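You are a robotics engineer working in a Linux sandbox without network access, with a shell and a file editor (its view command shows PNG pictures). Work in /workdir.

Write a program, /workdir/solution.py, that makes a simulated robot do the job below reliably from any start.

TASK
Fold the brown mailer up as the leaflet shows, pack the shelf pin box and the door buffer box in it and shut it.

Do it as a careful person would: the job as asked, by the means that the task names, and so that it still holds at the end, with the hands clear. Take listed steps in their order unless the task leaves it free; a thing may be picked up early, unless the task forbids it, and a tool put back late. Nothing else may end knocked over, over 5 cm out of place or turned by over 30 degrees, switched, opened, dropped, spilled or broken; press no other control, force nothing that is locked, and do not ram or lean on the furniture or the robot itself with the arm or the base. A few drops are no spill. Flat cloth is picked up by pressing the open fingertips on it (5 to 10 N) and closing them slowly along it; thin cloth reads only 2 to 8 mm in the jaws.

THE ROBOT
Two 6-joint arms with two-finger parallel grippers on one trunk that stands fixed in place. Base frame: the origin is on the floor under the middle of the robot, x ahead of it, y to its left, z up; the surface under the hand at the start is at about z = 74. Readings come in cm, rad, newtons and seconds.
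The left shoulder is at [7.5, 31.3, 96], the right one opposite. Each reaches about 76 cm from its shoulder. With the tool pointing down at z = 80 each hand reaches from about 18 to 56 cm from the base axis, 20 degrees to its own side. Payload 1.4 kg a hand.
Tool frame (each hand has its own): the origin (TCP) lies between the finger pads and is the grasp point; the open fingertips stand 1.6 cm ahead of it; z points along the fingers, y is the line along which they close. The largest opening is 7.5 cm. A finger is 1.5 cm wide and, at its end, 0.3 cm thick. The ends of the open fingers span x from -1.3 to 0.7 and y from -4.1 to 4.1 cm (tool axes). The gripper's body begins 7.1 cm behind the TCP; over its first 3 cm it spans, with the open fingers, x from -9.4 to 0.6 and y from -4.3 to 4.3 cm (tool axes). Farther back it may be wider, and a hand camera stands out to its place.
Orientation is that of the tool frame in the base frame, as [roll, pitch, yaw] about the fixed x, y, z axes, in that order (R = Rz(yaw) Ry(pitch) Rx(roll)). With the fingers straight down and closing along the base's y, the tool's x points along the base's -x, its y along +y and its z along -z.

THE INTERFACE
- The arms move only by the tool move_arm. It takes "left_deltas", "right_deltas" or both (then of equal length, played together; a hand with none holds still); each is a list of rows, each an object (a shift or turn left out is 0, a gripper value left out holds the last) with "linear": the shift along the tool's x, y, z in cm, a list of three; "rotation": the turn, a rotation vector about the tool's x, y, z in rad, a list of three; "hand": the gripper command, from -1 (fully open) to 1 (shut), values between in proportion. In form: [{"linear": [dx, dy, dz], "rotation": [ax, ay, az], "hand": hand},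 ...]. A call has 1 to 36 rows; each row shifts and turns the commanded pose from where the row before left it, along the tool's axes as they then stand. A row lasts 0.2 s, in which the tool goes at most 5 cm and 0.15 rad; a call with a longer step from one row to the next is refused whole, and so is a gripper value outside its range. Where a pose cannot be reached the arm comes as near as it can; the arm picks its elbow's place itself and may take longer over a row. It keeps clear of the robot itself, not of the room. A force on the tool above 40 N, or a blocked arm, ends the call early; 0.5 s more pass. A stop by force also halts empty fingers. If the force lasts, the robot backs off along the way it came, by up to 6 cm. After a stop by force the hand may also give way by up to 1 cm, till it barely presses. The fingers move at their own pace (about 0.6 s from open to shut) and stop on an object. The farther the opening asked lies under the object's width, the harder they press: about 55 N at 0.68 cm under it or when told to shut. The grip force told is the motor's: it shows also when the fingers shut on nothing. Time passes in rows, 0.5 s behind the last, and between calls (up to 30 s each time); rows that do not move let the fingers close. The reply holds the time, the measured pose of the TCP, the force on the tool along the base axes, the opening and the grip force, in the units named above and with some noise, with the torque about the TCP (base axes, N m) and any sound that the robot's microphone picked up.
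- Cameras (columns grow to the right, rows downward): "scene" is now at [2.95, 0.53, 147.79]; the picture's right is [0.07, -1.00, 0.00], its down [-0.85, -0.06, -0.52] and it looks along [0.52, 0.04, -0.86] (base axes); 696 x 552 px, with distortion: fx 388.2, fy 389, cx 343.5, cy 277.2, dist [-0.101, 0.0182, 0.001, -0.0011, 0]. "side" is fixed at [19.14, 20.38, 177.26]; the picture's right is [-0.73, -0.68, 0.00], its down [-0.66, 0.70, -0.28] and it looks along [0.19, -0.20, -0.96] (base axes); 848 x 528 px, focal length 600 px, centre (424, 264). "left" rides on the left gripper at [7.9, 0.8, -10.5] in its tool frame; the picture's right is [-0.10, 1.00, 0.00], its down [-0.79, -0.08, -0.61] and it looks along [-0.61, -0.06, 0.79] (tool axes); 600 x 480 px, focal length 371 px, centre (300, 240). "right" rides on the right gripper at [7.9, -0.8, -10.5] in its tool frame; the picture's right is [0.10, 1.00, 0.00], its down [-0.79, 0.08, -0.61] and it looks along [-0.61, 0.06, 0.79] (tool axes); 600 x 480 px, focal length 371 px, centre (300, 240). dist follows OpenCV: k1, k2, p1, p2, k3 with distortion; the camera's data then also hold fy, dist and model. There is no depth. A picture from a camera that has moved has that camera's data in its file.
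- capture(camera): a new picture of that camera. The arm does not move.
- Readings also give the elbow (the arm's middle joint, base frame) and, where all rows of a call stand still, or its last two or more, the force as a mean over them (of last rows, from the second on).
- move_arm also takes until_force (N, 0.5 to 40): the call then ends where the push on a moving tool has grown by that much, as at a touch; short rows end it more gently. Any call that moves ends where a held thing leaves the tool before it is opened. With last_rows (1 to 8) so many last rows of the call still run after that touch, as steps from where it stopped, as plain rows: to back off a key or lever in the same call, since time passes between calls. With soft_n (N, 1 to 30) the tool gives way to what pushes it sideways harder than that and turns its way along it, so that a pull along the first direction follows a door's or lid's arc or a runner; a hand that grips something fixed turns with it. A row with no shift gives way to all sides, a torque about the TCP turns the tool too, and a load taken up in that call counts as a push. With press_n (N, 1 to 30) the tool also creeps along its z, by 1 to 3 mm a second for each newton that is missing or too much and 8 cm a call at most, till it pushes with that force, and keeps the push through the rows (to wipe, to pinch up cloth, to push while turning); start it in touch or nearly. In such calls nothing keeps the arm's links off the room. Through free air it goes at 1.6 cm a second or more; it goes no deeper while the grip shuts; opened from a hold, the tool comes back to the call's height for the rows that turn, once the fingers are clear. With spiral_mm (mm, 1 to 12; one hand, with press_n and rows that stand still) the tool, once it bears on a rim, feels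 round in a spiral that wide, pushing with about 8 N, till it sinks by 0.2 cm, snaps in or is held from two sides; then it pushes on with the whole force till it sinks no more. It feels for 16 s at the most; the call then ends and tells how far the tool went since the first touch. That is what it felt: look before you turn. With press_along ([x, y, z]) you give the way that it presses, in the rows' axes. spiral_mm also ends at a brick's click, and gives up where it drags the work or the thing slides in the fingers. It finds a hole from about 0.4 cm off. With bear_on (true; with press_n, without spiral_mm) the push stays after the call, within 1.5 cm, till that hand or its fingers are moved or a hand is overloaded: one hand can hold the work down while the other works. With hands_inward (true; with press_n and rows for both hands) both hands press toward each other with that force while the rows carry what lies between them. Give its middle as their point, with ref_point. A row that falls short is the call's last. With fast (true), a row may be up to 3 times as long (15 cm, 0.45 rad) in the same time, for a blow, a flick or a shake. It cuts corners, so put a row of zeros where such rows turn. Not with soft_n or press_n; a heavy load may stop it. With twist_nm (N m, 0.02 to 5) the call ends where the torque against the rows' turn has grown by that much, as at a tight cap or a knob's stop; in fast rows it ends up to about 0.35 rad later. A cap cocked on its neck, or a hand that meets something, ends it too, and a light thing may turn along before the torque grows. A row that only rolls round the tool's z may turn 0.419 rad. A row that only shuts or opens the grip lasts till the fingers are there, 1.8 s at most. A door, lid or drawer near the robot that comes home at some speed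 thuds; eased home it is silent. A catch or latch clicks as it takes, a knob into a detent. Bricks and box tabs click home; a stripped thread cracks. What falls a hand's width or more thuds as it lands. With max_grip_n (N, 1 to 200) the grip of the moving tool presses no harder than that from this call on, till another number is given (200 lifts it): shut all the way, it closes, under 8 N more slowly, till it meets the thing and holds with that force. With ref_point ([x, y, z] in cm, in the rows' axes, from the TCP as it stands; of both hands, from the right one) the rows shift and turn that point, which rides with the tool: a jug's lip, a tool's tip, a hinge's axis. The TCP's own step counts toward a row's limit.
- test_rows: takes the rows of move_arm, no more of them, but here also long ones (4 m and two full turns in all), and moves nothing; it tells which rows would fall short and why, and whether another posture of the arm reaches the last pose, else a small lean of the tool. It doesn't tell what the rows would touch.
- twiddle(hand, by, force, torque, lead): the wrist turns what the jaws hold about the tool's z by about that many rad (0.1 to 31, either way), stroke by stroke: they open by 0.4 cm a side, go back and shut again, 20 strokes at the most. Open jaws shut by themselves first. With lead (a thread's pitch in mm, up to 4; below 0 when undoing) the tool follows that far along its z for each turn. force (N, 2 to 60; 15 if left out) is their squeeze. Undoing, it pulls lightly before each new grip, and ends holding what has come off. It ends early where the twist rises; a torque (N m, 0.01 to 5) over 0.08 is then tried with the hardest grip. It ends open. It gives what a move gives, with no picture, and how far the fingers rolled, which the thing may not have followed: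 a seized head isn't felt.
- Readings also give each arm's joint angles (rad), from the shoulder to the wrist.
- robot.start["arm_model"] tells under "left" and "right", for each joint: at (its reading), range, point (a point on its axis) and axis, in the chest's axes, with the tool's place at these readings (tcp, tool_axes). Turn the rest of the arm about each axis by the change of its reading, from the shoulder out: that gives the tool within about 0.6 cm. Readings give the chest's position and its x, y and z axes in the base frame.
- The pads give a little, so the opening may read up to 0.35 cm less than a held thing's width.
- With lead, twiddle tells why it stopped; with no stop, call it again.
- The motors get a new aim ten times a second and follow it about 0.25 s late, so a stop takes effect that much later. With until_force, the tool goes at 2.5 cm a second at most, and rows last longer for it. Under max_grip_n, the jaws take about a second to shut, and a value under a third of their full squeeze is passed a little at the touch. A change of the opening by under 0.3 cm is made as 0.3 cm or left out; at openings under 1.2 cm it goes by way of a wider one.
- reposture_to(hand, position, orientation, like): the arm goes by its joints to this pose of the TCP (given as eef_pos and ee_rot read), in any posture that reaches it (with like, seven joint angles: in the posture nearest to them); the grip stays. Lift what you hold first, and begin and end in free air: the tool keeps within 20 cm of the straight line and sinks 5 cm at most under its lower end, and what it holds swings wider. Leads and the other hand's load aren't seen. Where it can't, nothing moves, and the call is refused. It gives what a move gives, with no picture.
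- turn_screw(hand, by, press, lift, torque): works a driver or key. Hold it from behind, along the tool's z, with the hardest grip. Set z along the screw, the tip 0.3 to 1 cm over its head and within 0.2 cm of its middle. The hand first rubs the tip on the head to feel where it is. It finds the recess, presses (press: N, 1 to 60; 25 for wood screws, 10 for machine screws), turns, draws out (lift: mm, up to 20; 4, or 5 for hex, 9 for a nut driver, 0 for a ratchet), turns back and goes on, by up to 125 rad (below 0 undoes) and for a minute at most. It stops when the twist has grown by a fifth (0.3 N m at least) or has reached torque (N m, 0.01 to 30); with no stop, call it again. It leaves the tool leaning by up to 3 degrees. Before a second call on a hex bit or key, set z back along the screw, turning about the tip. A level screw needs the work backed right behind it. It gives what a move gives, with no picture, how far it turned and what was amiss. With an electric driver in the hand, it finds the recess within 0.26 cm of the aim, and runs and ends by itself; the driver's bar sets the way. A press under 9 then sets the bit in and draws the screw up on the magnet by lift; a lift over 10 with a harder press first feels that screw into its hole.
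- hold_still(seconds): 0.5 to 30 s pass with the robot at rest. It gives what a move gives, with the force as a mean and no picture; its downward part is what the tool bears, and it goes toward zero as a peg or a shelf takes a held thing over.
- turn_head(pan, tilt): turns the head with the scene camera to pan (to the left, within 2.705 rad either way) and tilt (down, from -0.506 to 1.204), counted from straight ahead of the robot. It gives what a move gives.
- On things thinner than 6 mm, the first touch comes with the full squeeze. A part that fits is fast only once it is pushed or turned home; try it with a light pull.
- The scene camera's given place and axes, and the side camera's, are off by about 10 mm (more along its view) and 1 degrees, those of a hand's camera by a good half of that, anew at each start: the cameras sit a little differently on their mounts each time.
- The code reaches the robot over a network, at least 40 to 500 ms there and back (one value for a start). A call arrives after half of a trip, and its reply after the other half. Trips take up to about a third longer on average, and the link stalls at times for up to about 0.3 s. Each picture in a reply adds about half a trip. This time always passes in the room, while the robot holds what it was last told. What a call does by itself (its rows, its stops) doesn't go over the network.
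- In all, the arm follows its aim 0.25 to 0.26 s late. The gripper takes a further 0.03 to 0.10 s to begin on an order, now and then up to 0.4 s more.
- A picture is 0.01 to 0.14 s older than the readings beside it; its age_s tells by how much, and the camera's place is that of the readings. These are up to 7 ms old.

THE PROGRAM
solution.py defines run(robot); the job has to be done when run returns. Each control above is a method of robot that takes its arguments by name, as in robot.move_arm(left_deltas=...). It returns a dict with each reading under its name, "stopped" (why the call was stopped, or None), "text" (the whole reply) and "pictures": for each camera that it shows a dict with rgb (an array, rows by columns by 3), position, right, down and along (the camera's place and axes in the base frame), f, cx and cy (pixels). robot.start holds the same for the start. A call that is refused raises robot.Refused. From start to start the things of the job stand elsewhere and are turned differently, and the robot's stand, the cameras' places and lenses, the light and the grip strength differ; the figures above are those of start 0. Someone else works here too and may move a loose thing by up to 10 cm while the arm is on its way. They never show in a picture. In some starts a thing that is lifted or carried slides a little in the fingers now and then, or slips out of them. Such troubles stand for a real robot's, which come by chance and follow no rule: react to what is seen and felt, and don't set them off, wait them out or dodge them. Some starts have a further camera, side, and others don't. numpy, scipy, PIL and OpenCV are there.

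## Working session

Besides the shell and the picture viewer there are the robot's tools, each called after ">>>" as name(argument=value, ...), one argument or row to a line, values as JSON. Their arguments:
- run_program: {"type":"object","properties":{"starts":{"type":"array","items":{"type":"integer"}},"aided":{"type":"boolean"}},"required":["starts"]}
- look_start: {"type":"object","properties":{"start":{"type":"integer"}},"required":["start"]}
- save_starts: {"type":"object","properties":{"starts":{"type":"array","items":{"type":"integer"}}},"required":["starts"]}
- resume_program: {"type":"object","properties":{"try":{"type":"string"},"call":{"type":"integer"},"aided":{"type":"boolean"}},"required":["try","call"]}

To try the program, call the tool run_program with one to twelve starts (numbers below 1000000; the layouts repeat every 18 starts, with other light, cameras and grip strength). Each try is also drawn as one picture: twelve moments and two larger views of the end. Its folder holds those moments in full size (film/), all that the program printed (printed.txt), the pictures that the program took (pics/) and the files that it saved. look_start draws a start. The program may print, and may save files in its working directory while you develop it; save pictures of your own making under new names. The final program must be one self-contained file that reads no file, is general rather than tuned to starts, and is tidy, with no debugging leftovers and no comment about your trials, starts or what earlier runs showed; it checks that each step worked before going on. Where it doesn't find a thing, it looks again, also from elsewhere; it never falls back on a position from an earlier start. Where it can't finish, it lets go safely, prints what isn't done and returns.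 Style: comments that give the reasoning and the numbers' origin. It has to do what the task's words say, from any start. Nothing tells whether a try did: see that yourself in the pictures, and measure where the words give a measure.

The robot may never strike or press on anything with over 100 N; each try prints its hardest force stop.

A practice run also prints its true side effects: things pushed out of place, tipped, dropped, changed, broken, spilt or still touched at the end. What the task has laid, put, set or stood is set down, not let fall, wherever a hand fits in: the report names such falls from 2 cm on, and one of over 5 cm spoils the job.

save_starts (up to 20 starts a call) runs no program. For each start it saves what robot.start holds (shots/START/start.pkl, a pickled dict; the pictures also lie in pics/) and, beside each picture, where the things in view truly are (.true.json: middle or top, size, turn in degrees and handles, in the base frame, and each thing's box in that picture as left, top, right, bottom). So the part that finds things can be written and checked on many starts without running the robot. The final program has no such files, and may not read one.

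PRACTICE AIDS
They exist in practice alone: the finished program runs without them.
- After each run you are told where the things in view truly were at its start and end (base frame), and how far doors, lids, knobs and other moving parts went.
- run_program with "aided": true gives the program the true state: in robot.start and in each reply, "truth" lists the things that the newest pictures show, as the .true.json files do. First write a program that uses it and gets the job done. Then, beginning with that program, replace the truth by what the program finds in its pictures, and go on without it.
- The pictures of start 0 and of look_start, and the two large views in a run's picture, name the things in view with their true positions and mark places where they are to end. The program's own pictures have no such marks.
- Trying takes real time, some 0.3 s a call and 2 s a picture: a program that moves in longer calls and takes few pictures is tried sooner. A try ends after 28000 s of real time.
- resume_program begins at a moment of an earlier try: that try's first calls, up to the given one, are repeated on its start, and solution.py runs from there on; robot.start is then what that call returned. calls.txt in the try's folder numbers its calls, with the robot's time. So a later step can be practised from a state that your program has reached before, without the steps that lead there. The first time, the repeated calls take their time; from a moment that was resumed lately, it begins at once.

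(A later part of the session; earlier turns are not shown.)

View /workdir/v/a.png

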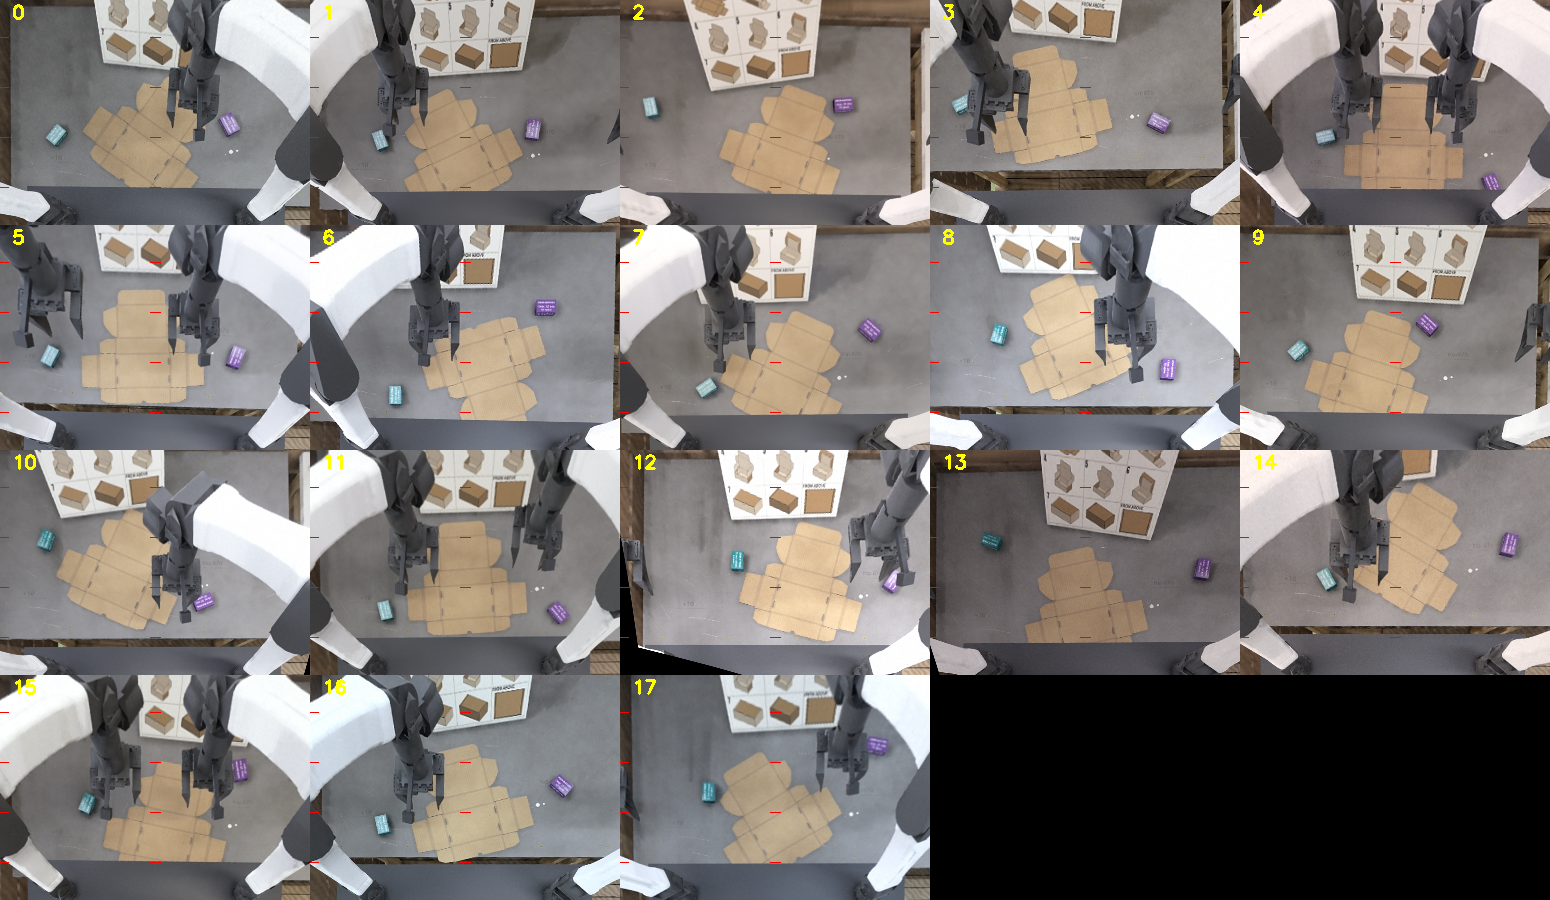

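```bash
cd /workdir && ls && wc -l src/* exp/devlib.py dry.py && cat src/a_geom.py src/b1_vision.py
```

```text
__pycache__
chk.py
dev.py
dry.py
exp
kin.py
last.sh
lib0.py
mk.sh
mont.py
pics
rect.py
runs
shots
solution.py
src
start0
t1.py
t10.py
t11.py
t12.py
t13.py
t14.py
t2.py
t3.py
t4.py
t5.py
t6.py
t7.py
t8.py
t9.py
tab.py
v
  107 src/a_geom.py
  141 src/b1_vision.py
   67 src/b2_arm.py
  178 src/b3_rig.py
  116 src/b4_find.py
  105 src/c1_moves.py
  165 src/c2_fold.py
  126 src/c3_lid.py
   74 exp/devlib.py
   45 dry.py
 1124 total
import cv2
import numpy as np
from scipy.spatial.transform import Rotation

# ---------------------------------------------------------------- geometry
# Lengths are in cm and angles in degrees unless a name says otherwise.

TABLE = 74.0
UP = np.array([0.0, 0.0, 1.0])


def vec(*values):
    return np.array(values, float)


def unit(v):
    return np.asarray(v, float) / np.linalg.norm(v)


def sin(degrees):
    return np.sin(np.radians(degrees))


def cos(degrees):
    return np.cos(np.radians(degrees))


def wrap(degrees, period=360):
    return (degrees + period / 2) % period - period / 2


def exp_rot(w):
    """Rotation matrix of a rotation vector in rad."""
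    return cv2.Rodrigues(np.asarray(w, float))[0]


def log_rot(matrix):
    return Rotation.from_matrix(matrix).as_rotvec()


def turn(axis, degrees):
    return exp_rot(unit(axis) * np.radians(degrees))


def axes(z, x):
    """Tool axes with the fingers along z and the camera's side as near to x as may be."""
    z = unit(z)
    x = unit(x - z * np.dot(x, z))
    return np.stack([x, np.cross(z, x), z], 1)


# ---------------------------------------------------------------- the blank
# Mailer frame: origin on the table under the middle of the base, x to the right,
# y toward the lid. The outline was traced from a rectified picture of the flat blank.

CARD = 0.3
HALF_X, HALF_Y, WALL = 10.8, 6.65, 6.3
EAR_X, EAR = 10.48, 6.15
RIM_X, INNER_X, SIDE_X = 17.1, 17.8, 23.85
LID_Y, TUCK_Y, TUCK = 12.95, 25.95, 5.7
WING_X, WING = 9.65, 5.45


def blank_panels():
    """name -> (parent, point on the crease, crease axis, convex outline); parents come first."""
    def both(half):
        return half + [(-x, y) for x, y in half[::-1]]

    panels = {
        "base": (None, None, None, both([(HALF_X, -HALF_Y), (HALF_X, HALF_Y)])),
        "front": ("base", (0, -HALF_Y), (-1, 0, 0), both([(EAR_X, -LID_Y), (EAR_X, -HALF_Y)])),
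        "back": ("base", (0, HALF_Y), (1, 0, 0), both([(EAR_X, HALF_Y), (EAR_X, LID_Y)])),
        "lid": ("back", (0, LID_Y), (1, 0, 0), both([(WING_X, LID_Y), (WING_X, TUCK_Y)])),
        "tuck": ("lid", (0, TUCK_Y), (1, 0, 0),
                 both([(9.27, TUCK_Y), (9.27, 29.8), (9.0, 30.7), (8.3, 31.4), (7.4, TUCK_Y + TUCK)])),
    }
    ear = [(EAR_X, 7.0), (EAR_X + EAR, 7.0), (EAR_X + EAR, 11.1), (14.3, 12.45), (EAR_X, 12.75)]
    right = {
        "front ear": ("front", EAR_X, [(x, -y) for x, y in ear]),
        "back ear": ("back", EAR_X, ear),
        "outer": ("base", HALF_X, [(HALF_X, -6.7), (RIM_X, -6.7), (RIM_X, 6.7), (HALF_X, 6.7)]),
        "rim": ("outer", RIM_X, [(RIM_X, -6.35), (INNER_X, -6.35), (INNER_X, 6.35), (RIM_X, 6.35)]),
        "inner": ("rim", INNER_X, [(INNER_X, -6.35), (SIDE_X, -6.1), (SIDE_X, 6.1), (INNER_X, 6.35)]),
        "wing": ("lid", WING_X, [(WING_X, 13.15), (10.9, 13.5), (12.2, 14.35), (13.5, 15.8),
                                 (WING_X + WING, 18.5), (WING_X + WING, 23.4), (WING_X, 25.25)]),
    }
    for side, s in (("right", 1), ("left", -1)):
        for name, (parent, x0, outline) in right.items():
            parent = parent if parent in panels else f"{side} {parent}"
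            panels[f"{side} {name}"] = (parent, (s * x0, 0), (0, -s, 0), [(s * x, y) for x, y in outline])
    return panels


PANELS = blank_panels()


def placements(shape):
    """name -> (R, t) that takes a point of the flat blank to the base frame.

    shape holds the mailer's x, y and yaw, and the angle of each crease that isn't flat."""
    out = {"base": (turn(UP, shape["yaw"]), vec(shape["x"], shape["y"], TABLE))}
    for name, (parent, point, axis, _) in PANELS.items():
        if parent:
            rot, shift = out[parent]
            bend, pivot = turn(axis, shape.get(name, 0)), vec(*point, CARD / 2)
            out[name] = (rot @ bend, rot @ (pivot - bend @ pivot) + shift)
    return out


# ---------------------------------------------------------------- seeing

class View:
    """A picture with its camera, and how much each pixel looks like brown card."""

    def __init__(self, picture):
        self.rgb = picture["rgb"].astype(np.float32)
        self.position = vec(*picture["position"])
        given = np.array([picture["right"], picture["down"], picture["along"]], float).T
        u, _, vt = np.linalg.svd(given)
        self.axes = u @ vt
        self.focal = vec(picture["f"], picture.get("fy", picture["f"]))
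        self.centre = vec(picture["cx"], picture["cy"])
        self.dist = picture.get("dist", [0] * 5)
        self.slack = 12 if self.position[2] > 135 else 60       # pixels that an outline may be off
        self.hidden = np.zeros(self.rgb.shape[:2], np.uint8)
        smooth = cv2.GaussianBlur(self.rgb, (0, 0), 0.8)
        # Red against blue, relative to the brightness, so that shadows drop out.
        self.warmth = (smooth[..., 0] - smooth[..., 2]) / (smooth.sum(2) + 20)

    def project(self, points, camera=None):
        position, rot = camera or (self.position, self.axes)
        d = (points - position) @ rot
        x, y = (d[..., i] / np.maximum(d[..., 2], 1) for i in (0, 1))
        k1, k2, p1, p2, k3 = self.dist
        r2 = np.minimum(x * x + y * y, 2)
        gain = 1 + k1 * r2 + k2 * r2 ** 2 + k3 * r2 ** 3
        bent = [x * gain + 2 * p1 * x * y + p2 * (r2 + 2 * x * x), y * gain + p1 * (r2 + 2 * y * y) + 2 * p2 * x * y]
        return np.stack(bent, -1) * self.focal + self.centre


def sample(image, uv, outside=0):
    uv = uv.astype(np.float32)
    return cv2.remap(image, uv[..., 0], uv[..., 1], cv2.INTER_LINEAR, borderValue=outside)


def fill_hull(mask, uv, value=1):
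    hull = cv2.convexHull(np.round(np.clip(uv, -5000, 5000) * 16).astype(np.int32))
    cv2.fillConvexPoly(mask, hull, value, shift=4)


def slab(name):
    """A panel's corners on both faces of the flat card."""
    return np.array([(x, y, z) for z in (0, CARD) for x, y in PANELS[name][3]])


def edge_points(name, spacing=0.6):
    """Points along a panel's edges, on both faces, each with a second one a little farther along."""
    corners = np.array(PANELS[name][3])
    pairs = []
    for a, b in zip(corners, np.roll(corners, -1, 0)):
        count = max(1, round(np.linalg.norm(b - a) / spacing))
        for t in (np.arange(count) + 0.5) / count:
            p = a + (b - a) * t
            pairs += [[(*p, z), (*(p + 0.1 * unit(b - a)), z)] for z in (0, CARD)]
    return np.array(pairs)


SLABS = {name: slab(name) for name in PANELS}
EDGES = {name: edge_points(name) for name in PANELS}


def mailer_edges(shape):
    placed = placements(shape)
    return np.concatenate([EDGES[name] @ rot.T + shift for name, (rot, shift) in placed.items()])


def match_outline(view, camera, shape, reach):
    """Pairs the outline of the mailer, as modelled, with the nearest step from card to table.

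    Returns the model points' indices, the pixels found, the normals there, and the
    number of points that should have been in sight."""
    mask = np.zeros(view.warmth.shape, np.uint8)
    middles = []
    for name, (rot, shift) in placements(shape).items():
        corners = SLABS[name] @ rot.T + shift
        fill_hull(mask, view.project(corners, camera))
        middles += [corners.mean(0)] * len(EDGES[name])
    points = mailer_edges(shape)
    uv = view.project(points, camera)
    along, uv = uv[:, 1] - uv[:, 0], uv[:, 0]
    normal = along[:, ::-1] * [1, -1] / (np.linalg.norm(along, axis=1, keepdims=True) + 1e-9)
    normal *= np.sign(np.sum(normal * (uv - view.project(np.array(middles), camera)), 1))[:, None]
    outside = uv[:, None] + normal[:, None] * vec(1.6, 3.5)[:, None]
    free = (sample(mask, outside, 1) == 0).all(1) & (sample(view.hidden, outside, 1) == 0).all(1)
    index = np.flatnonzero(free & ((points[:, 0] - camera[0]) @ camera[1][:, 2] > 3))
    if not len(index):
        return index, np.zeros((0, 2)), np.zeros((0, 2)), 0
    steps = np.arange(-reach - 3, reach + 3.1, 0.5)
    rays = uv[index, None] + normal[index, None] * steps[:, None]
    sideways = normal[index, None, ::-1] * [1, -1]
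    # The weakest of three parallel rays counts, which drops edges that run another way.
    profiles = [sample(view.warmth, rays + k * sideways) for k in (-3, 0, 3)]
    drop = np.min([p[:, :-8] - p[:, 8:] for p in profiles], 0)
    blocked = sample(view.hidden, rays, 1) > 0
    drop[blocked[:, :-8] | blocked[:, 8:]] = 0
    best = np.argmax(drop * (1 - 0.4 * np.abs(steps[4:-4]) / reach), 1)
    rows = np.arange(len(index))
    window = np.clip(best[:, None] + np.arange(-4, 5), 0, drop.shape[1] - 1)
    weight = np.maximum(drop[rows[:, None], window], 0) ** 2 + 1e-12
    offset = (weight * steps[4:-4][window]).sum(1) / weight.sum(1)
    good = drop[rows, best] > 0.04
    found = uv[index] + normal[index] * offset[:, None]
    return index[good], found[good], normal[index][good], len(index)


def fit_outline(views, model, spread, reaches, extra=lambda p: np.zeros(0)):
    """Least squares on outlines. model(p) gives the mailer's shape and each view's camera.

    spread is the standard deviation that p has about zero beforehand; extra(p) gives further
    misses in pixels. Returns p and, for each view, the share of the outline in sight that
    lies where the fit puts it."""
    p = np.zeros(len(spread))
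    for reach in reaches:
        shape, cameras = model(p)
        matches = [match_outline(v, c, shape, min(reach, v.slack)) for v, c in zip(views, cameras)]

        def misses(q):
            shape, cameras = model(q)
            points = mailer_edges(shape)[:, 0]
            return [np.sum((v.project(points[index], c) - found) * normal, 1)
                    for v, c, (index, found, normal, _) in zip(views, cameras, matches)] + [extra(q)]

        miss = np.concatenate(misses(p))
        slope = np.stack([(np.concatenate(misses(p + d)) - miss) * 100 for d in np.diag(spread) / 100], 1)
        step = np.zeros(len(p))
        for _ in range(8):
            # Neighbouring points err together, so each counts as if 3 px uncertain.
            weight = 1 / (1 + ((miss + slope @ step) / max(reach / 4, 0.8)) ** 2) ** 2 / 9
            weight[len(weight) - len(extra(p)):] = 1
            normal = slope.T * weight
            step = -np.linalg.solve(normal @ slope + np.eye(len(p)), normal @ miss + p / spread)
        p = p + step * spread
    return p, [np.sum(np.abs(m) < 1.5) / max(match[3], 1) for m, match in zip(misses(p), matches)]


def nudged(camera, p):
    """A camera or tool pose, shifted by p[:3] and turned by p[3:] (rad) along its own axes."""
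    return camera[0] + camera[1] @ p[:3], camera[1] @ exp_rot(p[3:6])
```

```bash
cd /workdir && cat src/b2_arm.py src/b3_rig.py
```

```text
# ---------------------------------------------------------------- the arms

HANDS = ("left", "right")
SIGN = {"left": -1, "right": 1}     # of x in the mailer frame
JOINTS = [0, 1, 3, 4, 5, 6]         # the third of the seven readings is no joint
TIP = vec(0.1, 0, 1.6)              # midway between the fingers' ends, in the tool frame
OPEN = 7.5
# Found by pressing a fingertip on the table: how far each joint stays behind its
# aim, and how far it bends on top of what it reads, in rad for each N cm.
SOFTNESS = 0.01 / vec(300, 360, 350, 20, 16, 10)
FLEX = 0.01 / vec(1500, 1800, 1200, 150, 90, 100)
WEIGHT = vec(0, 0, -10)             # of wrist and gripper, in N


class Arm:
    """One arm's kinematics. Angles called true have the zero errors and the bending added."""

    def __init__(self, model, chest):
        self.rest = vec(*model["at"])[JOINTS]
        self.limits = np.array(model["range"], float)[JOINTS].T
        self.points = np.array(model["point"], float)[JOINTS] + chest
        self.axes = np.array([unit(a) for a in np.array(model["axis"], float)[JOINTS]])
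        u, _, vt = np.linalg.svd(np.array(model["tool_axes"], float).T)
        self.tool = vec(*model["tcp"]) + chest, u @ vt
        self.zero = np.zeros(6)

    def forward(self, angles):
        """The tip's place, the tool's axes, and the Jacobian (tip's shift, then turn)."""
        rot, shift = np.eye(3), np.zeros(3)
        points, spins = np.zeros((6, 3)), np.zeros((6, 3))
        for i in range(6):
            points[i], spins[i] = rot @ self.points[i] + shift, rot @ self.axes[i]
            step = exp_rot(spins[i] * (angles[i] - self.rest[i]))
            rot, shift = step @ rot, step @ (shift - points[i]) + points[i]
        tip = rot @ (self.tool[0] + self.tool[1] @ TIP) + shift
        return tip, rot @ self.tool[1], np.hstack([np.cross(spins, tip - points), spins]).T

    def inverse(self, tip, rot, angles):
        """Angles for a pose, from a guess near them, and by how many cm they miss it."""
        scale = vec(1, 1, 1, 20, 20, 20)
        for _ in range(40):
            at, axes_at, jacobian = self.forward(angles)
            miss = np.r_[tip - at, cv2.Rodrigues(rot @ axes_at.T)[0].ravel()] * scale
            if np.abs(miss).max() < 0.005:
                break
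            jacobian = jacobian * scale[:, None]
            step = np.linalg.solve(jacobian.T @ jacobian + 0.3 * np.eye(6), jacobian.T @ miss)
            angles = np.clip(angles + step * min(1, 0.4 / np.abs(step).max()), *self.limits)
        return angles, np.linalg.norm(miss)

    def facing(self, tip, rot):
        """A guess for inverse: elbow up, turned toward the place, the wrist rolled to suit."""
        out = tip - 25 * rot[:, 2] - self.points[0]
        angles = vec(np.arctan2(out[1], out[0]) * self.axes[0, 2], 0.6, 1.7, 0.8, np.pi / 2, 0)
        _, at, jacobian = self.forward(angles)
        swung = exp_rot(np.cross(at[:, 2], rot[:, 2])) @ at
        roll = np.arctan2(np.cross(swung[:, 0], rot[:, 0]) @ rot[:, 2], swung[:, 0] @ rot[:, 0])
        angles[5] = roll * np.sign(jacobian[3:, 5] @ at[:, 2])
        return np.clip(angles, *self.limits)

    def error(self, angles, zero=None):
        """True angles less read ones, for the unloaded arm."""
        _, rot, jacobian = self.forward(angles)
        torque = jacobian.T @ np.r_[WEIGHT, np.cross(-15.6 * rot[:, 2], WEIGHT)]
        return (self.zero if zero is None else zero) + FLEX * torque


class Trouble(Exception):
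    """A step could not be done."""


class Pose:
    """Where a hand's tip is to be, its axes, its opening, and its push (N) and twist (N cm) there."""

    def __init__(self, tip, rot, gap=0.0, push=(0, 0, 0), twist=(0, 0, 0)):
        self.tip, self.rot, self.gap, self.push, self.twist = vec(*tip), rot, gap, vec(*push), vec(*twist)

    def but(self, **changes):
        return Pose(**{**vars(self), **changes})

    def shifted(self, by):
        return self.but(tip=self.tip + by)

    def toward(self, other, t):
        rot = self.rot @ exp_rot(t * log_rot(self.rot.T @ other.rot))
        return Pose(rot=rot, **{name: value + t * (vars(other)[name] - value)
                                for name, value in vars(self).items() if name != "rot"})

    def rows_to(self, other, step):
        """Rows needed to get there; a turn counts as the way of a point 25 cm out."""
        way = max(np.linalg.norm(other.tip - self.tip), 25 * np.linalg.norm(log_rot(self.rot.T @ other.rot)))
        return max(1, int(np.ceil(max(way / step, np.linalg.norm(other.push - self.push) / 4,
                                      abs(other.gap - self.gap) / (2.5 * step)))))


class Rig:
    """The robot, moved in true poses."""

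    def __init__(self, robot):
        self.robot, self.reading = robot, robot.start
        chest = vec(*robot.start["chest position"])
        self.arms = {h: Arm(robot.start["arm_model"][h], chest) for h in HANDS}
        self.mounts = {name: np.zeros(6) for name in HANDS + ("scene",)}
        self.aim, self.goal, self.guess = {}, {}, {}
        for hand in HANDS:
            self.restart(hand, self.opening(hand))

    def angles(self, hand):
        return vec(*self.reading[hand + "_joint angles"])[JOINTS]

    def opening(self, hand):
        return self.reading[hand + "_finger_gap"]

    def force(self, hand):
        """The force on the tool."""
        return vec(*self.reading[hand + "_wrist_force"])

    def pose(self, hand):
        """Where the hand truly is."""
        arm, angles = self.arms[hand], self.angles(hand)
        # The load is told better by how far the joints lag than by the force reading.
        aimed, _ = arm.inverse(self.aim[hand][0] + self.aim[hand][1] @ TIP, self.aim[hand][1], angles)
        bent = FLEX / SOFTNESS * (angles - aimed)
        return Pose(*arm.forward(angles + arm.error(angles) + bent)[:2], self.opening(hand))

    def restart(self, hand, gap):
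        """After a stop the robot counts its rows from where the hand stands."""
        rot = Rotation.from_euler("xyz", self.reading[hand + "_ee_rot"]).as_matrix()
        self.aim[hand] = vec(*self.reading[hand + "_eef_pos"]), rot
        self.goal[hand] = Pose(*self.aim[hand], gap)
        self.retell(hand)

    def retell(self, hand):
        """Takes the goal from where the hand stands."""
        self.guess[hand] = self.angles(hand) + self.arms[hand].error(self.angles(hand))
        self.goal[hand] = Pose(*self.arms[hand].forward(self.guess[hand])[:2], self.goal[hand].gap)

    def rows(self, hand, poses):
        """The rows for these poses, each with the aim and the angles that it leaves."""
        arm, angles, (place, rot), out = self.arms[hand], self.guess[hand], self.aim[hand], []
        for pose in poses:
            angles, miss = arm.inverse(pose.tip, pose.rot, angles)
            if miss > 1.0:
                raise Trouble(f"the {hand} hand can't reach {np.round(pose.tip, 1)}")
            # A soft joint pushes by being aimed beyond where it can go.
            lead = (SOFTNESS + FLEX) * (arm.forward(angles)[2].T @ np.r_[pose.push, pose.twist])
            tip, new_rot, _ = arm.forward(np.clip(angles - arm.error(angles) + lead, *arm.limits))
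            new_place = tip - new_rot @ TIP
            shift, spin = new_place - place, log_rot(rot.T @ new_rot)
            count = int(max(np.linalg.norm(shift) / 4.9, np.linalg.norm(spin) / 0.148)) + 1
            for _ in range(count):
                row = {"linear": (rot.T @ shift / count).tolist(), "rotation": (spin / count).tolist(),
                       "hand": float(np.clip(1 - 2 * pose.gap / OPEN, -1, 1))}
                place, rot = place + shift / count, rot @ exp_rot(spin / count)
                out.append((row, (place, rot), angles, pose))
        return out

    def play(self, tracks, **options):
        """Plays a pose a row. Returns False if the robot ended it early."""
        rows = {hand: self.rows(hand, poses) for hand, poses in tracks.items()}
        length = max(map(len, rows.values()))
        for hand, steps in rows.items():
            steps += [({"hand": steps[-1][0]["hand"]},) + steps[-1][1:]] * (length - len(steps))
        for first in range(0, length, 36):
            part = {hand: steps[first:first + 36] for hand, steps in rows.items()}
            self.reading = self.robot.move_arm(
                **{hand + "_deltas": [step[0] for step in steps] for hand, steps in part.items()}, **options)
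            whole = True
            for hand, steps in part.items():
                _, self.aim[hand], self.guess[hand], self.goal[hand] = steps[-1]
                if self.reading["stopped"] or hand + " hand out of reach" in self.reading["text"]:
                    self.restart(hand, self.goal[hand].gap)
                    whole = False
            if not whole:
                return False
        return True

    def move(self, hand, *poses, **options):
        return self.move_together({hand: poses}, **options)

    def move_together(self, ways, step=2.5, **options):
        """Each hand goes through its poses in straight lines, in time with the other, step cm a row."""
        tracks, last = {hand: [] for hand in ways}, dict(self.goal)
        for poses in zip(*ways.values()):
            count = max(last[hand].rows_to(pose, step) for hand, pose in zip(ways, poses))
            for hand, pose in zip(ways, poses):
                tracks[hand] += [last[hand].toward(pose, (k + 1) / count) for k in range(count)]
                last[hand] = pose
        return self.play(tracks, **options)

    def joint_track(self, hand, pose):
        """Poses on the way that turns each joint evenly, which no joint's end can cut off."""
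        arm, begin, first = self.arms[hand], self.guess[hand], self.goal[hand]
        end, miss = arm.inverse(pose.tip, pose.rot, arm.facing(pose.tip, pose.rot))
        if miss > 1.0:
            raise Trouble(f"the {hand} hand can't reach {np.round(pose.tip, 1)}")
        count = int(max(np.linalg.norm(pose.tip - first.tip) / 3.5, np.linalg.norm(end - begin) / 0.13)) + 1
        return [Pose(*arm.forward(begin + (end - begin) * k / count)[:2], pose.gap) for k in range(1, count + 1)]

    def travel(self, **poses):
        """Free moves of one hand or both."""
        return self.play({hand: self.joint_track(hand, pose) for hand, pose in poses.items()})

    def wait(self, seconds):
        self.reading = self.robot.hold_still(seconds=seconds)

    def look(self, camera):
        """A picture, with its camera where it truly is."""
        view = View(self.robot.capture(camera=camera)["pictures"][camera])
        if camera in HANDS:
            view.angles = self.angles(camera)
            tip, rot, _ = self.arms[camera].forward(view.angles)
            view.mount = rot.T @ (view.position - tip), rot.T @ view.axes
            view.given = self.hand_camera(camera, view, self.arms[camera].zero, np.zeros(6))
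            grey = cv2.GaussianBlur(view.rgb.mean(2), (0, 0), 2)
            fingers = grey < 0.42 * np.percentile(grey, 85)
            view.hidden = cv2.dilate(fingers.astype(np.uint8), np.ones((5, 5)))
        else:
            view.given = view.position, view.axes
        view.position, view.axes = nudged(view.given, self.mounts[camera])
        self.hide_robot(view, camera)
        return view

    def hand_camera(self, hand, view, zero, mount):
        arm = self.arms[hand]
        tip, rot, _ = arm.forward(view.angles + arm.error(view.angles, zero))
        return nudged((tip + rot @ view.mount[0], rot @ view.mount[1]), mount)

    def hide_robot(self, view, camera):
        """Marks what the trunk's deck and the arms cover in the head's picture."""
        if camera != "scene":
            return
        deck = np.array([(x, y, 89.3) for x in (0, 16.8) for y in (-42, 42)])
        fill_hull(view.hidden, view.project(deck))
        ball = np.array([unit(v) for v in np.mgrid[-1:2, -1:2, -1:2].reshape(3, -1).T if v.any()])
        for hand in HANDS:
            pose, elbow = self.pose(hand), vec(*self.reading[hand + "_elbow"])
            palm, wrist = (pose.tip + pose.rot @ vec(-4.5, 0, -back) for back in (11, 27))
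            shoulder = self.arms[hand].points[0] * [1, 1, 0] + vec(0, 0, 96)
            links = [(shoulder, 6, elbow, 6.5), (elbow, 8, wrist, 7.5), (wrist, 6.5, palm, 7.5),
                     (palm, 7.5, pose.tip, 1 + pose.gap / 2), (palm, 4, pose.tip + pose.rot @ vec(8.5, 0, -12.5), 2.5)]
            for a, size_a, b, size_b in links:
                fill_hull(view.hidden, view.project(np.vstack([a + size_a * ball, b + size_b * ball])))
```

```bash
cd /workdir && cat src/b4_find.py src/c1_moves.py exp/devlib.py mk.sh
```

```text
# ---------------------------------------------------------------- finding the blank, and calibrating on it

CELL = 0.5
GRID = np.stack(np.meshgrid(np.arange(-10, 105, CELL), np.arange(-75, 75, CELL), [TABLE], indexing="ij"), -1)[:, :, 0]
DOWN = axes(-UP, vec(-1, 0, 0))
# The corner of each open fingertip that stands highest in the hand's picture, from the tip.
FINGER_ENDS = np.array([(0.63, -3.96, -0.05), (0.63, 3.96, -0.05)])


def card_map(view):
    """The picture laid on the table: 1 for brown, -1 for grey, 0 where it is not in sight."""
    uv = view.project(GRID)
    warmth, seen = sample(view.warmth, uv), sample(view.hidden, uv, 1) == 0
    near = seen & (np.abs(GRID[..., 0] - 45) < 18) & (np.abs(GRID[..., 1]) < 40)
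    grey = np.percentile(warmth[near], 25)
    return np.clip((warmth - grey - 0.06) / 0.03, -1, 1).astype(np.float32) * seen


def search_mailer(view, shape, yaws, within):
    """The place and yaw where the mailer's shadow, as cast from the camera, best covers brown.

    Grey has to lie round it, which rules out the fence and the floor."""
    brown, best = card_map(view), (-np.inf, shape)
    for yaw in yaws:
        shadow = np.zeros(brown.shape, np.uint8)
        for name, (rot, shift) in placements({**shape, "yaw": yaw}).items():
            rays = SLABS[name] @ rot.T + shift - view.position
            on_table = view.position + rays * ((TABLE - view.position[2]) / rays[:, 2:])
            fill_hull(shadow, ((on_table - GRID[0, 0])[:, 1::-1]) / CELL)
        ring = cv2.dilate(shadow, np.ones((9, 9))) - shadow
        left, top, width, height = cv2.boundingRect(ring)
        template = (shadow - 1.5 * ring).astype(np.float32)[top:top + height, left:left + width]
        score = cv2.matchTemplate(brown, template, cv2.TM_CCORR)
        rows, columns = np.indices(score.shape)
        score[np.hypot(rows - top, columns - left) * CELL > within] = -np.inf
        row, column = np.unravel_index(np.argmax(score), score.shape)
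        if score[row, column] > best[0]:
            moved = {"x": shape["x"] + (row - top) * CELL, "y": shape["y"] + (column - left) * CELL, "yaw": yaw}
            best = score[row, column], {**shape, **moved}
    return best[1]


def changed(shape, names, by):
    return {**shape, **{name: shape.get(name, 0) + d for name, d in zip(names, by)}}


def refine_mailer(views, shape, loose=None, reaches=(10, 6, 4, 3, 3)):
    """Fits the mailer's place, and the creases named in loose (name -> how unsure, degrees)."""
    spread = {"x": 2, "y": 2, "yaw": 5, **(loose or {})}
    cameras = [(v.position, v.axes) for v in views]
    p, shares = fit_outline(views, lambda q: (changed(shape, spread, q), cameras), vec(*spread.values()), reaches)
    return changed(shape, spread, p), min(shares)


def finger_ends(views):
    """Pixels of the open fingertips, or None. The fingers stay dark while their background changes."""
    light = np.max([cv2.GaussianBlur(v.rgb.mean(2), (0, 0), 0.7) / np.percentile(v.rgb.mean(2), 85) for v in views], 0)
    expected = views[0].project(FINGER_ENDS, views[0].mount)
    found = []
    for u, v in np.round(expected).astype(int):
        patch = light[v - 45:v + 45, u - 45:u + 45]
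        count, labels, stats, _ = cv2.connectedComponentsWithStats((patch < 0.72 * np.percentile(patch, 75)).astype(np.uint8))
        if count < 2:
            return None
        rows, columns = np.nonzero(labels == 1 + np.argmax(stats[1:, cv2.CC_STAT_AREA]))
        found.append((columns[rows < rows.min() + 4].mean() + u - 45, rows.min() + v - 45))
    off = np.array(found) - expected
    return np.array(found) if np.abs(off).max() < 43 and abs(off[0, 1] - off[1, 1]) < 6 else None


def viewing_poses(rig, hand, target):
    """Poses from which the hand's camera sees the target, with the wrist bent another way in each."""
    foot = rig.arms[hand].points[0] * [1, 1, 0]
    out = unit((target - foot) * [1, 1, 0])
    across = np.cross(UP, out) * SIGN[hand]
    for lean, sideways, roll, height in ((0.1, 0, 0, 16), (0.3, 0.5, 60, 12), (0.25, -0.3, -50, 13), (0.6, 0.1, 10, 8)):
        rot = axes(lean * out + sideways * across - UP, turn(UP, roll * SIGN[hand]) @ -out)
        sight = rot @ unit(vec(-7.4, 0, 12.1))      # from the camera past the tip
        offset = (target + sight * height / sight[2] - foot) * [1, 1, 0]
        tip = foot + unit(offset) * min(np.linalg.norm(offset), 42 + 15 * lean) + (TABLE + height) * UP
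        tip[0] = max(tip[0], 28 + 12 * lean)
        yield Pose(tip, rot, OPEN)


def calibrate(rig, scene, hand_views, shape):
    """Finds the joints' zero errors and the cameras' true places from pictures of the flat blank.

    Returns the blank's place in the frame that all of them then agree on, and how well each picture fits."""
    place = ("x", "y", "yaw")
    views = [scene] + [v for hand in HANDS for v in hand_views[hand]]
    ends = {hand: finger_ends(hand_views[hand]) for hand in HANDS}

    def arm_part(p, hand):
        return np.split(p[9 + 12 * HANDS.index(hand):][:12], 2)

    def model(p):
        cameras = [nudged(scene.given, p[3:9])]
        for hand in HANDS:
            cameras += [rig.hand_camera(hand, v, *arm_part(p, hand)) for v in hand_views[hand]]
        return changed(shape, place, p), cameras

    def tip_misses(p):
        misses = [hand_views[h][0].project(FINGER_ENDS, nudged(hand_views[h][0].mount, arm_part(p, h)[1])) - ends[h]
                  for h in HANDS if ends[h] is not None]
        return np.ravel(misses)

    # The errors to be expected, as the robot's description gives them.
    spread = np.r_[3, 3, 5, [1] * 3, [0.018] * 3, np.tile(np.r_[[0.04] * 6, [0.5] * 3, [0.01] * 3], 2)]
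    p, shares = fit_outline(views, model, spread, (60, 45, 30, 20, 12, 8, 5, 4), tip_misses)
    rig.mounts["scene"] = p[3:9]
    for hand in HANDS:
        rig.arms[hand].zero, rig.mounts[hand] = arm_part(p, hand)
        rig.retell(hand)
    return changed(shape, place, p), shares


# ---------------------------------------------------------------- handling card

ALONG_X, ALONG_Y = vec(1, 0, 0), vec(0, 1, 0)
OTHER = {"left": "right", "right": "left"}
PARKED = {hand: Pose((22, -46 * SIGN[hand], 100), DOWN, OPEN) for hand in HANDS}
TABLE_FRICTION = 0.55
FINGER = 0.3        # thickness at the end


def leaning(hand, outward, forward=0):
    """The fingers' direction when the hand leans to its own side, and points forward from below it."""
    return vec(-SIGN[hand] * sin(outward), cos(outward) * sin(forward), -cos(outward) * cos(forward))


class Job:
    """The robot and the mailer as last seen. Points and directions are in the mailer frame."""

    def __init__(self, rig, shape):
        self.rig, self.shape = rig, shape

    def pose(self, tip, fingers, camera, gap=0.0, push=(0, 0, 0), twist=(0, 0, 0), panel="base", **creases):
        """A hand's pose, given on a panel; creases are angles that differ from those seen."""
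        rot, shift = placements({**self.shape, **creases})[panel]
        return Pose(rot @ tip + shift, rot @ axes(vec(*fingers), vec(*camera)), gap, rot @ push, rot @ twist)

    def frame(self, panel, **creases):
        """(R, t) that takes a point of the flat blank to the mailer frame."""
        rot, shift = placements({**self.shape, **creases, "x": 0, "y": 0, "yaw": 0})[panel]
        return rot, shift - TABLE * UP

    def shifted(self, pose, *by):
        return pose.shifted(turn(UP, self.shape["yaw"]) @ by)

    def local(self, point):
        rot, shift = placements(self.shape)["base"]
        return rot.T @ (point - shift)

    def tip(self, hand):
        return self.local(self.rig.pose(hand).tip)

    def park(self):
        self.rig.travel(**PARKED)

    def look(self, within=4, **loose):
        view = self.rig.look("scene")
        shape = search_mailer(view, self.shape, self.shape["yaw"] + np.arange(-12, 13, 4), within)
        self.shape, share = refine_mailer([view], shape, loose)
        return share

    def press(self, poses, force):
        """Sets fingertips down from above. Returns how much higher than thought each met something."""
        self.rig.travel(**{hand: pose.shifted(9 * UP) for hand, pose in poses.items()})
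        self.rig.move_together({hand: [pose.shifted(1.2 * UP)] for hand, pose in poses.items()})
        self.rig.move_together({hand: [pose, pose.but(push=-force * UP)] for hand, pose in poses.items()}, step=0.4)
        return {hand: self.rig.pose(hand).tip[2] - pose.tip[2] for hand, pose in poses.items()}

    def lift_off(self, *hands):
        """Eases the push and rises."""
        eased = {hand: self.rig.goal[hand].but(push=(0, 0, 0), twist=(0, 0, 0)) for hand in hands}
        self.rig.move_together({hand: [pose, pose.shifted(UP), pose.shifted(9 * UP)] for hand, pose in eased.items()})

    def drag(self, spots, path, force=9):
        """A fingertip of each hand, on its spot of the card, takes the mailer through the places of path."""
        tips = {hand: [self.pose(spot, -UP, ALONG_X, **place).tip for place in path] for hand, spot in spots.items()}
        higher = self.press({hand: Pose(way[0], DOWN) for hand, way in tips.items()}, force)
        ways = {}
        for hand, way in tips.items():
            way = np.array(way) + higher[hand] * UP
            onward = [TABLE_FRICTION * d / (np.linalg.norm(d) + 1e-6) for d in np.gradient(way, axis=0)]
            ways[hand] = [Pose(tip, DOWN, push=force * (d - UP)) for tip, d in zip(way, onward)]
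            ways[hand].append(Pose(way[-1], DOWN, push=-force * UP))
        self.rig.move_together(ways, step=0.8)
        self.lift_off(*spots)
        self.shape.update(path[-1])

    def pinch_up(self, hand, crease, out, length, side, tilt=0, top=45, squeeze=14, press=24, bend=6):
        """Raises a flat panel with one hand; out leads from its crease to its edge, side along the crease."""
        inset = (OPEN - length) / 2
        pivot = vec(*crease, CARD) - out * (inset + FINGER)

        def rolled(lean, width, gap, down, up):
            across = out * cos(lean) + UP * sin(lean)
            normal = UP * cos(lean) - out * sin(lean)
            lever = across * (width / 2 + FINGER)
            return self.pose(pivot + lever, -normal * cos(tilt) - side * sin(tilt), side, gap,
                             normal * up - UP * down, np.cross(lever, normal * up + UP * down))

        level = -np.degrees(CARD / OPEN)
        pivot[2] += self.press({hand: rolled(level, OPEN, OPEN, 0, 0)}, 10)[hand]
        st(self,hand,'down %.2f'%pivot[2])
        self.rig.move(hand, rolled(level, OPEN, OPEN, press, -4))
        self.rig.move(hand, *[rolled(level, OPEN - inset, 0, press, -4)] * 6, max_grip_n=squeeze)
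        st(self,hand,'shut')
        width = self.rig.opening(hand)
        if width > length - 0.5:
            for a in DEV_A:
                self.rig.move(hand, rolled(min(a,top), width, 0, press, bend), step=0.7); st(self,hand,'lean %d'%a)
                if self.rig.opening(hand) < length - 1: break
        raised = self.rig.opening(hand) > length - 1
        free = self.rig.goal[hand].but(gap=OPEN, push=(0, 0, 0), twist=(0, 0, 0))
        self.rig.move(hand, free.shifted(0.5 * UP), rolled(5, OPEN, OPEN, 0, 0).shifted(6 * UP), max_grip_n=200)
        return raised
DEV_A=(0,5,12,25,45)

# ---- development only
import pickle, builtins, time
np.set_printoptions(precision=2, suppress=True, linewidth=170)
LOG=open('log.txt','w',buffering=1)
def print(*a,**k): builtins.print(*a,**k,file=LOG)
TRUTH={}
SHORT={'front wall':'front','back wall':'back','tuck flap':'tuck','outer wall':'outer','wall top':'rim','inner wall':'inner','lid wing':'wing'}
class Spy:
    def __init__(s,r): s.r=r; s.start=r.start; s.n=0; s.note(r.start)
    def note(s,rep):
        for t in rep.get('truth',[]) or []:
            n=t['name'].replace('brown mailer ','')
            for a,b in SHORT.items(): n=n.replace(a,b)
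            TRUTH[n]=t
        extra=[l for l in rep['text'].split('\n') if not l.startswith(('clock','left_','right_','chest','head pan','left joints','right joints','truth','stops so far'))]
        if extra and 'left_eef_pos' in rep and s.n: print('   TEXT',s.n,extra)
        return rep
    def __getattr__(s,k):
        def f(**kw):
            s.n+=1; return s.note(getattr(s.r,k)(**kw))
        return f
def tshape():
    m=TRUTH['brown mailer']
    return dict(x=m['centre'][0],y=m['centre'][1],yaw=m['yaw'],**{k:v['now'] for k,v in TRUTH.items() if 'now' in v})
def fmt(s):
    return '%.1f %.1f %.1f '%(s['x'],s['y'],s['yaw'])+' '.join('%s=%.0f'%(''.join(w[0] for w in k.split()) if ' ' in k else k,s[k]) for k in PANELS if abs(s.get(k,0))>1.5)
def tr():
    if 'brown mailer' not in TRUTH: return ''
    m=TRUTH['brown mailer']
    return 'T '+fmt(tshape())+(' tilt%s z%.1f'%(m['tilt'],m['centre'][2]) if m.get('tilt',0)>1 else '')
JOB=[None]; STATES={}
def keep(rig,**kw):
    job=JOB[0]
    STATES[rig.robot.n]=pickle.dumps(dict(zero={h:rig.arms[h].zero for h in HANDS},mounts=rig.mounts,aim=rig.aim,guess=rig.guess,
        goal={h:vars(g) for h,g in rig.goal.items()},job={k:v for k,v in vars(job).items() if k!='rig'} if job else {},truth=TRUTH))
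    pickle.dump(STATES,open('state.pkl','wb'))
_play=Rig.play
def _kept(rig,*a,**k):
    r=_play(rig,*a,**k); keep(rig); return r
Rig.play=_kept
def st(job,h,tag=''):
    rig=job.rig; R,c=placements(job.shape)['base']; keep(rig)
    print('#%d'%rig.robot.n,tag,h[0],np.round(job.tip(h),1),'e',np.round(R.T@(rig.pose(h).tip-rig.goal[h].tip),1),'F',np.round(R.T@rig.force(h)).astype(int),'g%.2f'%rig.opening(h),tr())
def parked(hand): return Pose((22,-46*SIGN[hand],100),DOWN,OPEN)
def begin(robot):
    rig=Rig(Spy(robot))
    rig.travel(**{h:parked(h) for h in HANDS})
    rig.robot.turn_head(pan=0,tilt=1.0)
    scene=rig.look('scene')
    shape=search_mailer(scene,dict(x=42,y=0,yaw=0),np.arange(-180,180,5),45)
    shape,q=refine_mailer([scene],shape)
    R,c=placements(shape)['base']; views={}
    for h in HANDS:
        views[h]=[]
        for p in viewing_poses(rig,h,c+R@vec(0,4,0)):
            rig.travel(**{h:p}); views[h].append(rig.look(h))
        rig.travel(**{h:parked(h)})
    shape,q=calibrate(rig,scene,views,shape); print(fmt(shape),np.array(q),tr())
    job=JOB[0]=Job(rig,shape); rig.look('scene'); rig.wait(.5); keep(rig); print('#%d'%rig.robot.n)
    return job
def resume(robot):
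    """job as it stood at call RESUME_CALL of an earlier try"""
    d=pickle.loads(RESUME_STATE); TRUTH.update(d['truth'])
    rig=Rig(Spy(robot)); rig.robot.n=RESUME_CALL
    for h in HANDS: rig.arms[h].zero=d['zero'][h]
    rig.mounts=d['mounts']; rig.aim=d['aim']; rig.guess=d['guess']; rig.goal={h:Pose(**g) for h,g in d['goal'].items()}
    job=JOB[0]=Job(rig,None); vars(job).update(d['job'])
    return job
def jt(rig,h):
    a=rig.arms[h]; q=rig.angles(h); qc,_=a.inverse(rig.aim[h][0]+rig.aim[h][1]@TIP,rig.aim[h][1],q)
    tip,R,Jm=a.forward(q); F=rig.force(h)
    tau=Jm.T@np.r_[F,vec(*rig.reading[h+'_wrist_torque'])*100+np.cross(-R@TIP,F)]/100
    return 'F%s dq%s tau%s raw%s'%(np.round(F).astype(int),np.round(np.degrees(q-qc),1),np.round(tau,1),np.round(a.forward(q+a.error(q))[0]-vec(0,0,74),2))
#!/bin/bash
# dev build: src + dev helpers + experiment file [run number, call to resume from]
cd /workdir; cat src/*.py exp/devlib.py "$1" > solution.py
if [ -n "$2" ]; then python3 - "$2" "$3" >> solution.py <<'X'
import sys,glob,pickle
d=sorted(glob.glob('/workdir/runs/%03d_*'%int(sys.argv[1])))
d=[x for x in d if len(sys.argv[1].split())==1][-1] if len(d)==1 else [x for x in d if x.endswith('start'+__import__('os').environ['S'])][0]
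S=pickle.load(open(d+'/state.pkl','rb')); n=int(sys.argv[2])
print('RESUME_CALL=%d\nRESUME_STATE=%r'%(n,S[n])); print(d,file=sys.stderr)
X
fi
python3 -m py_compile solution.py
```

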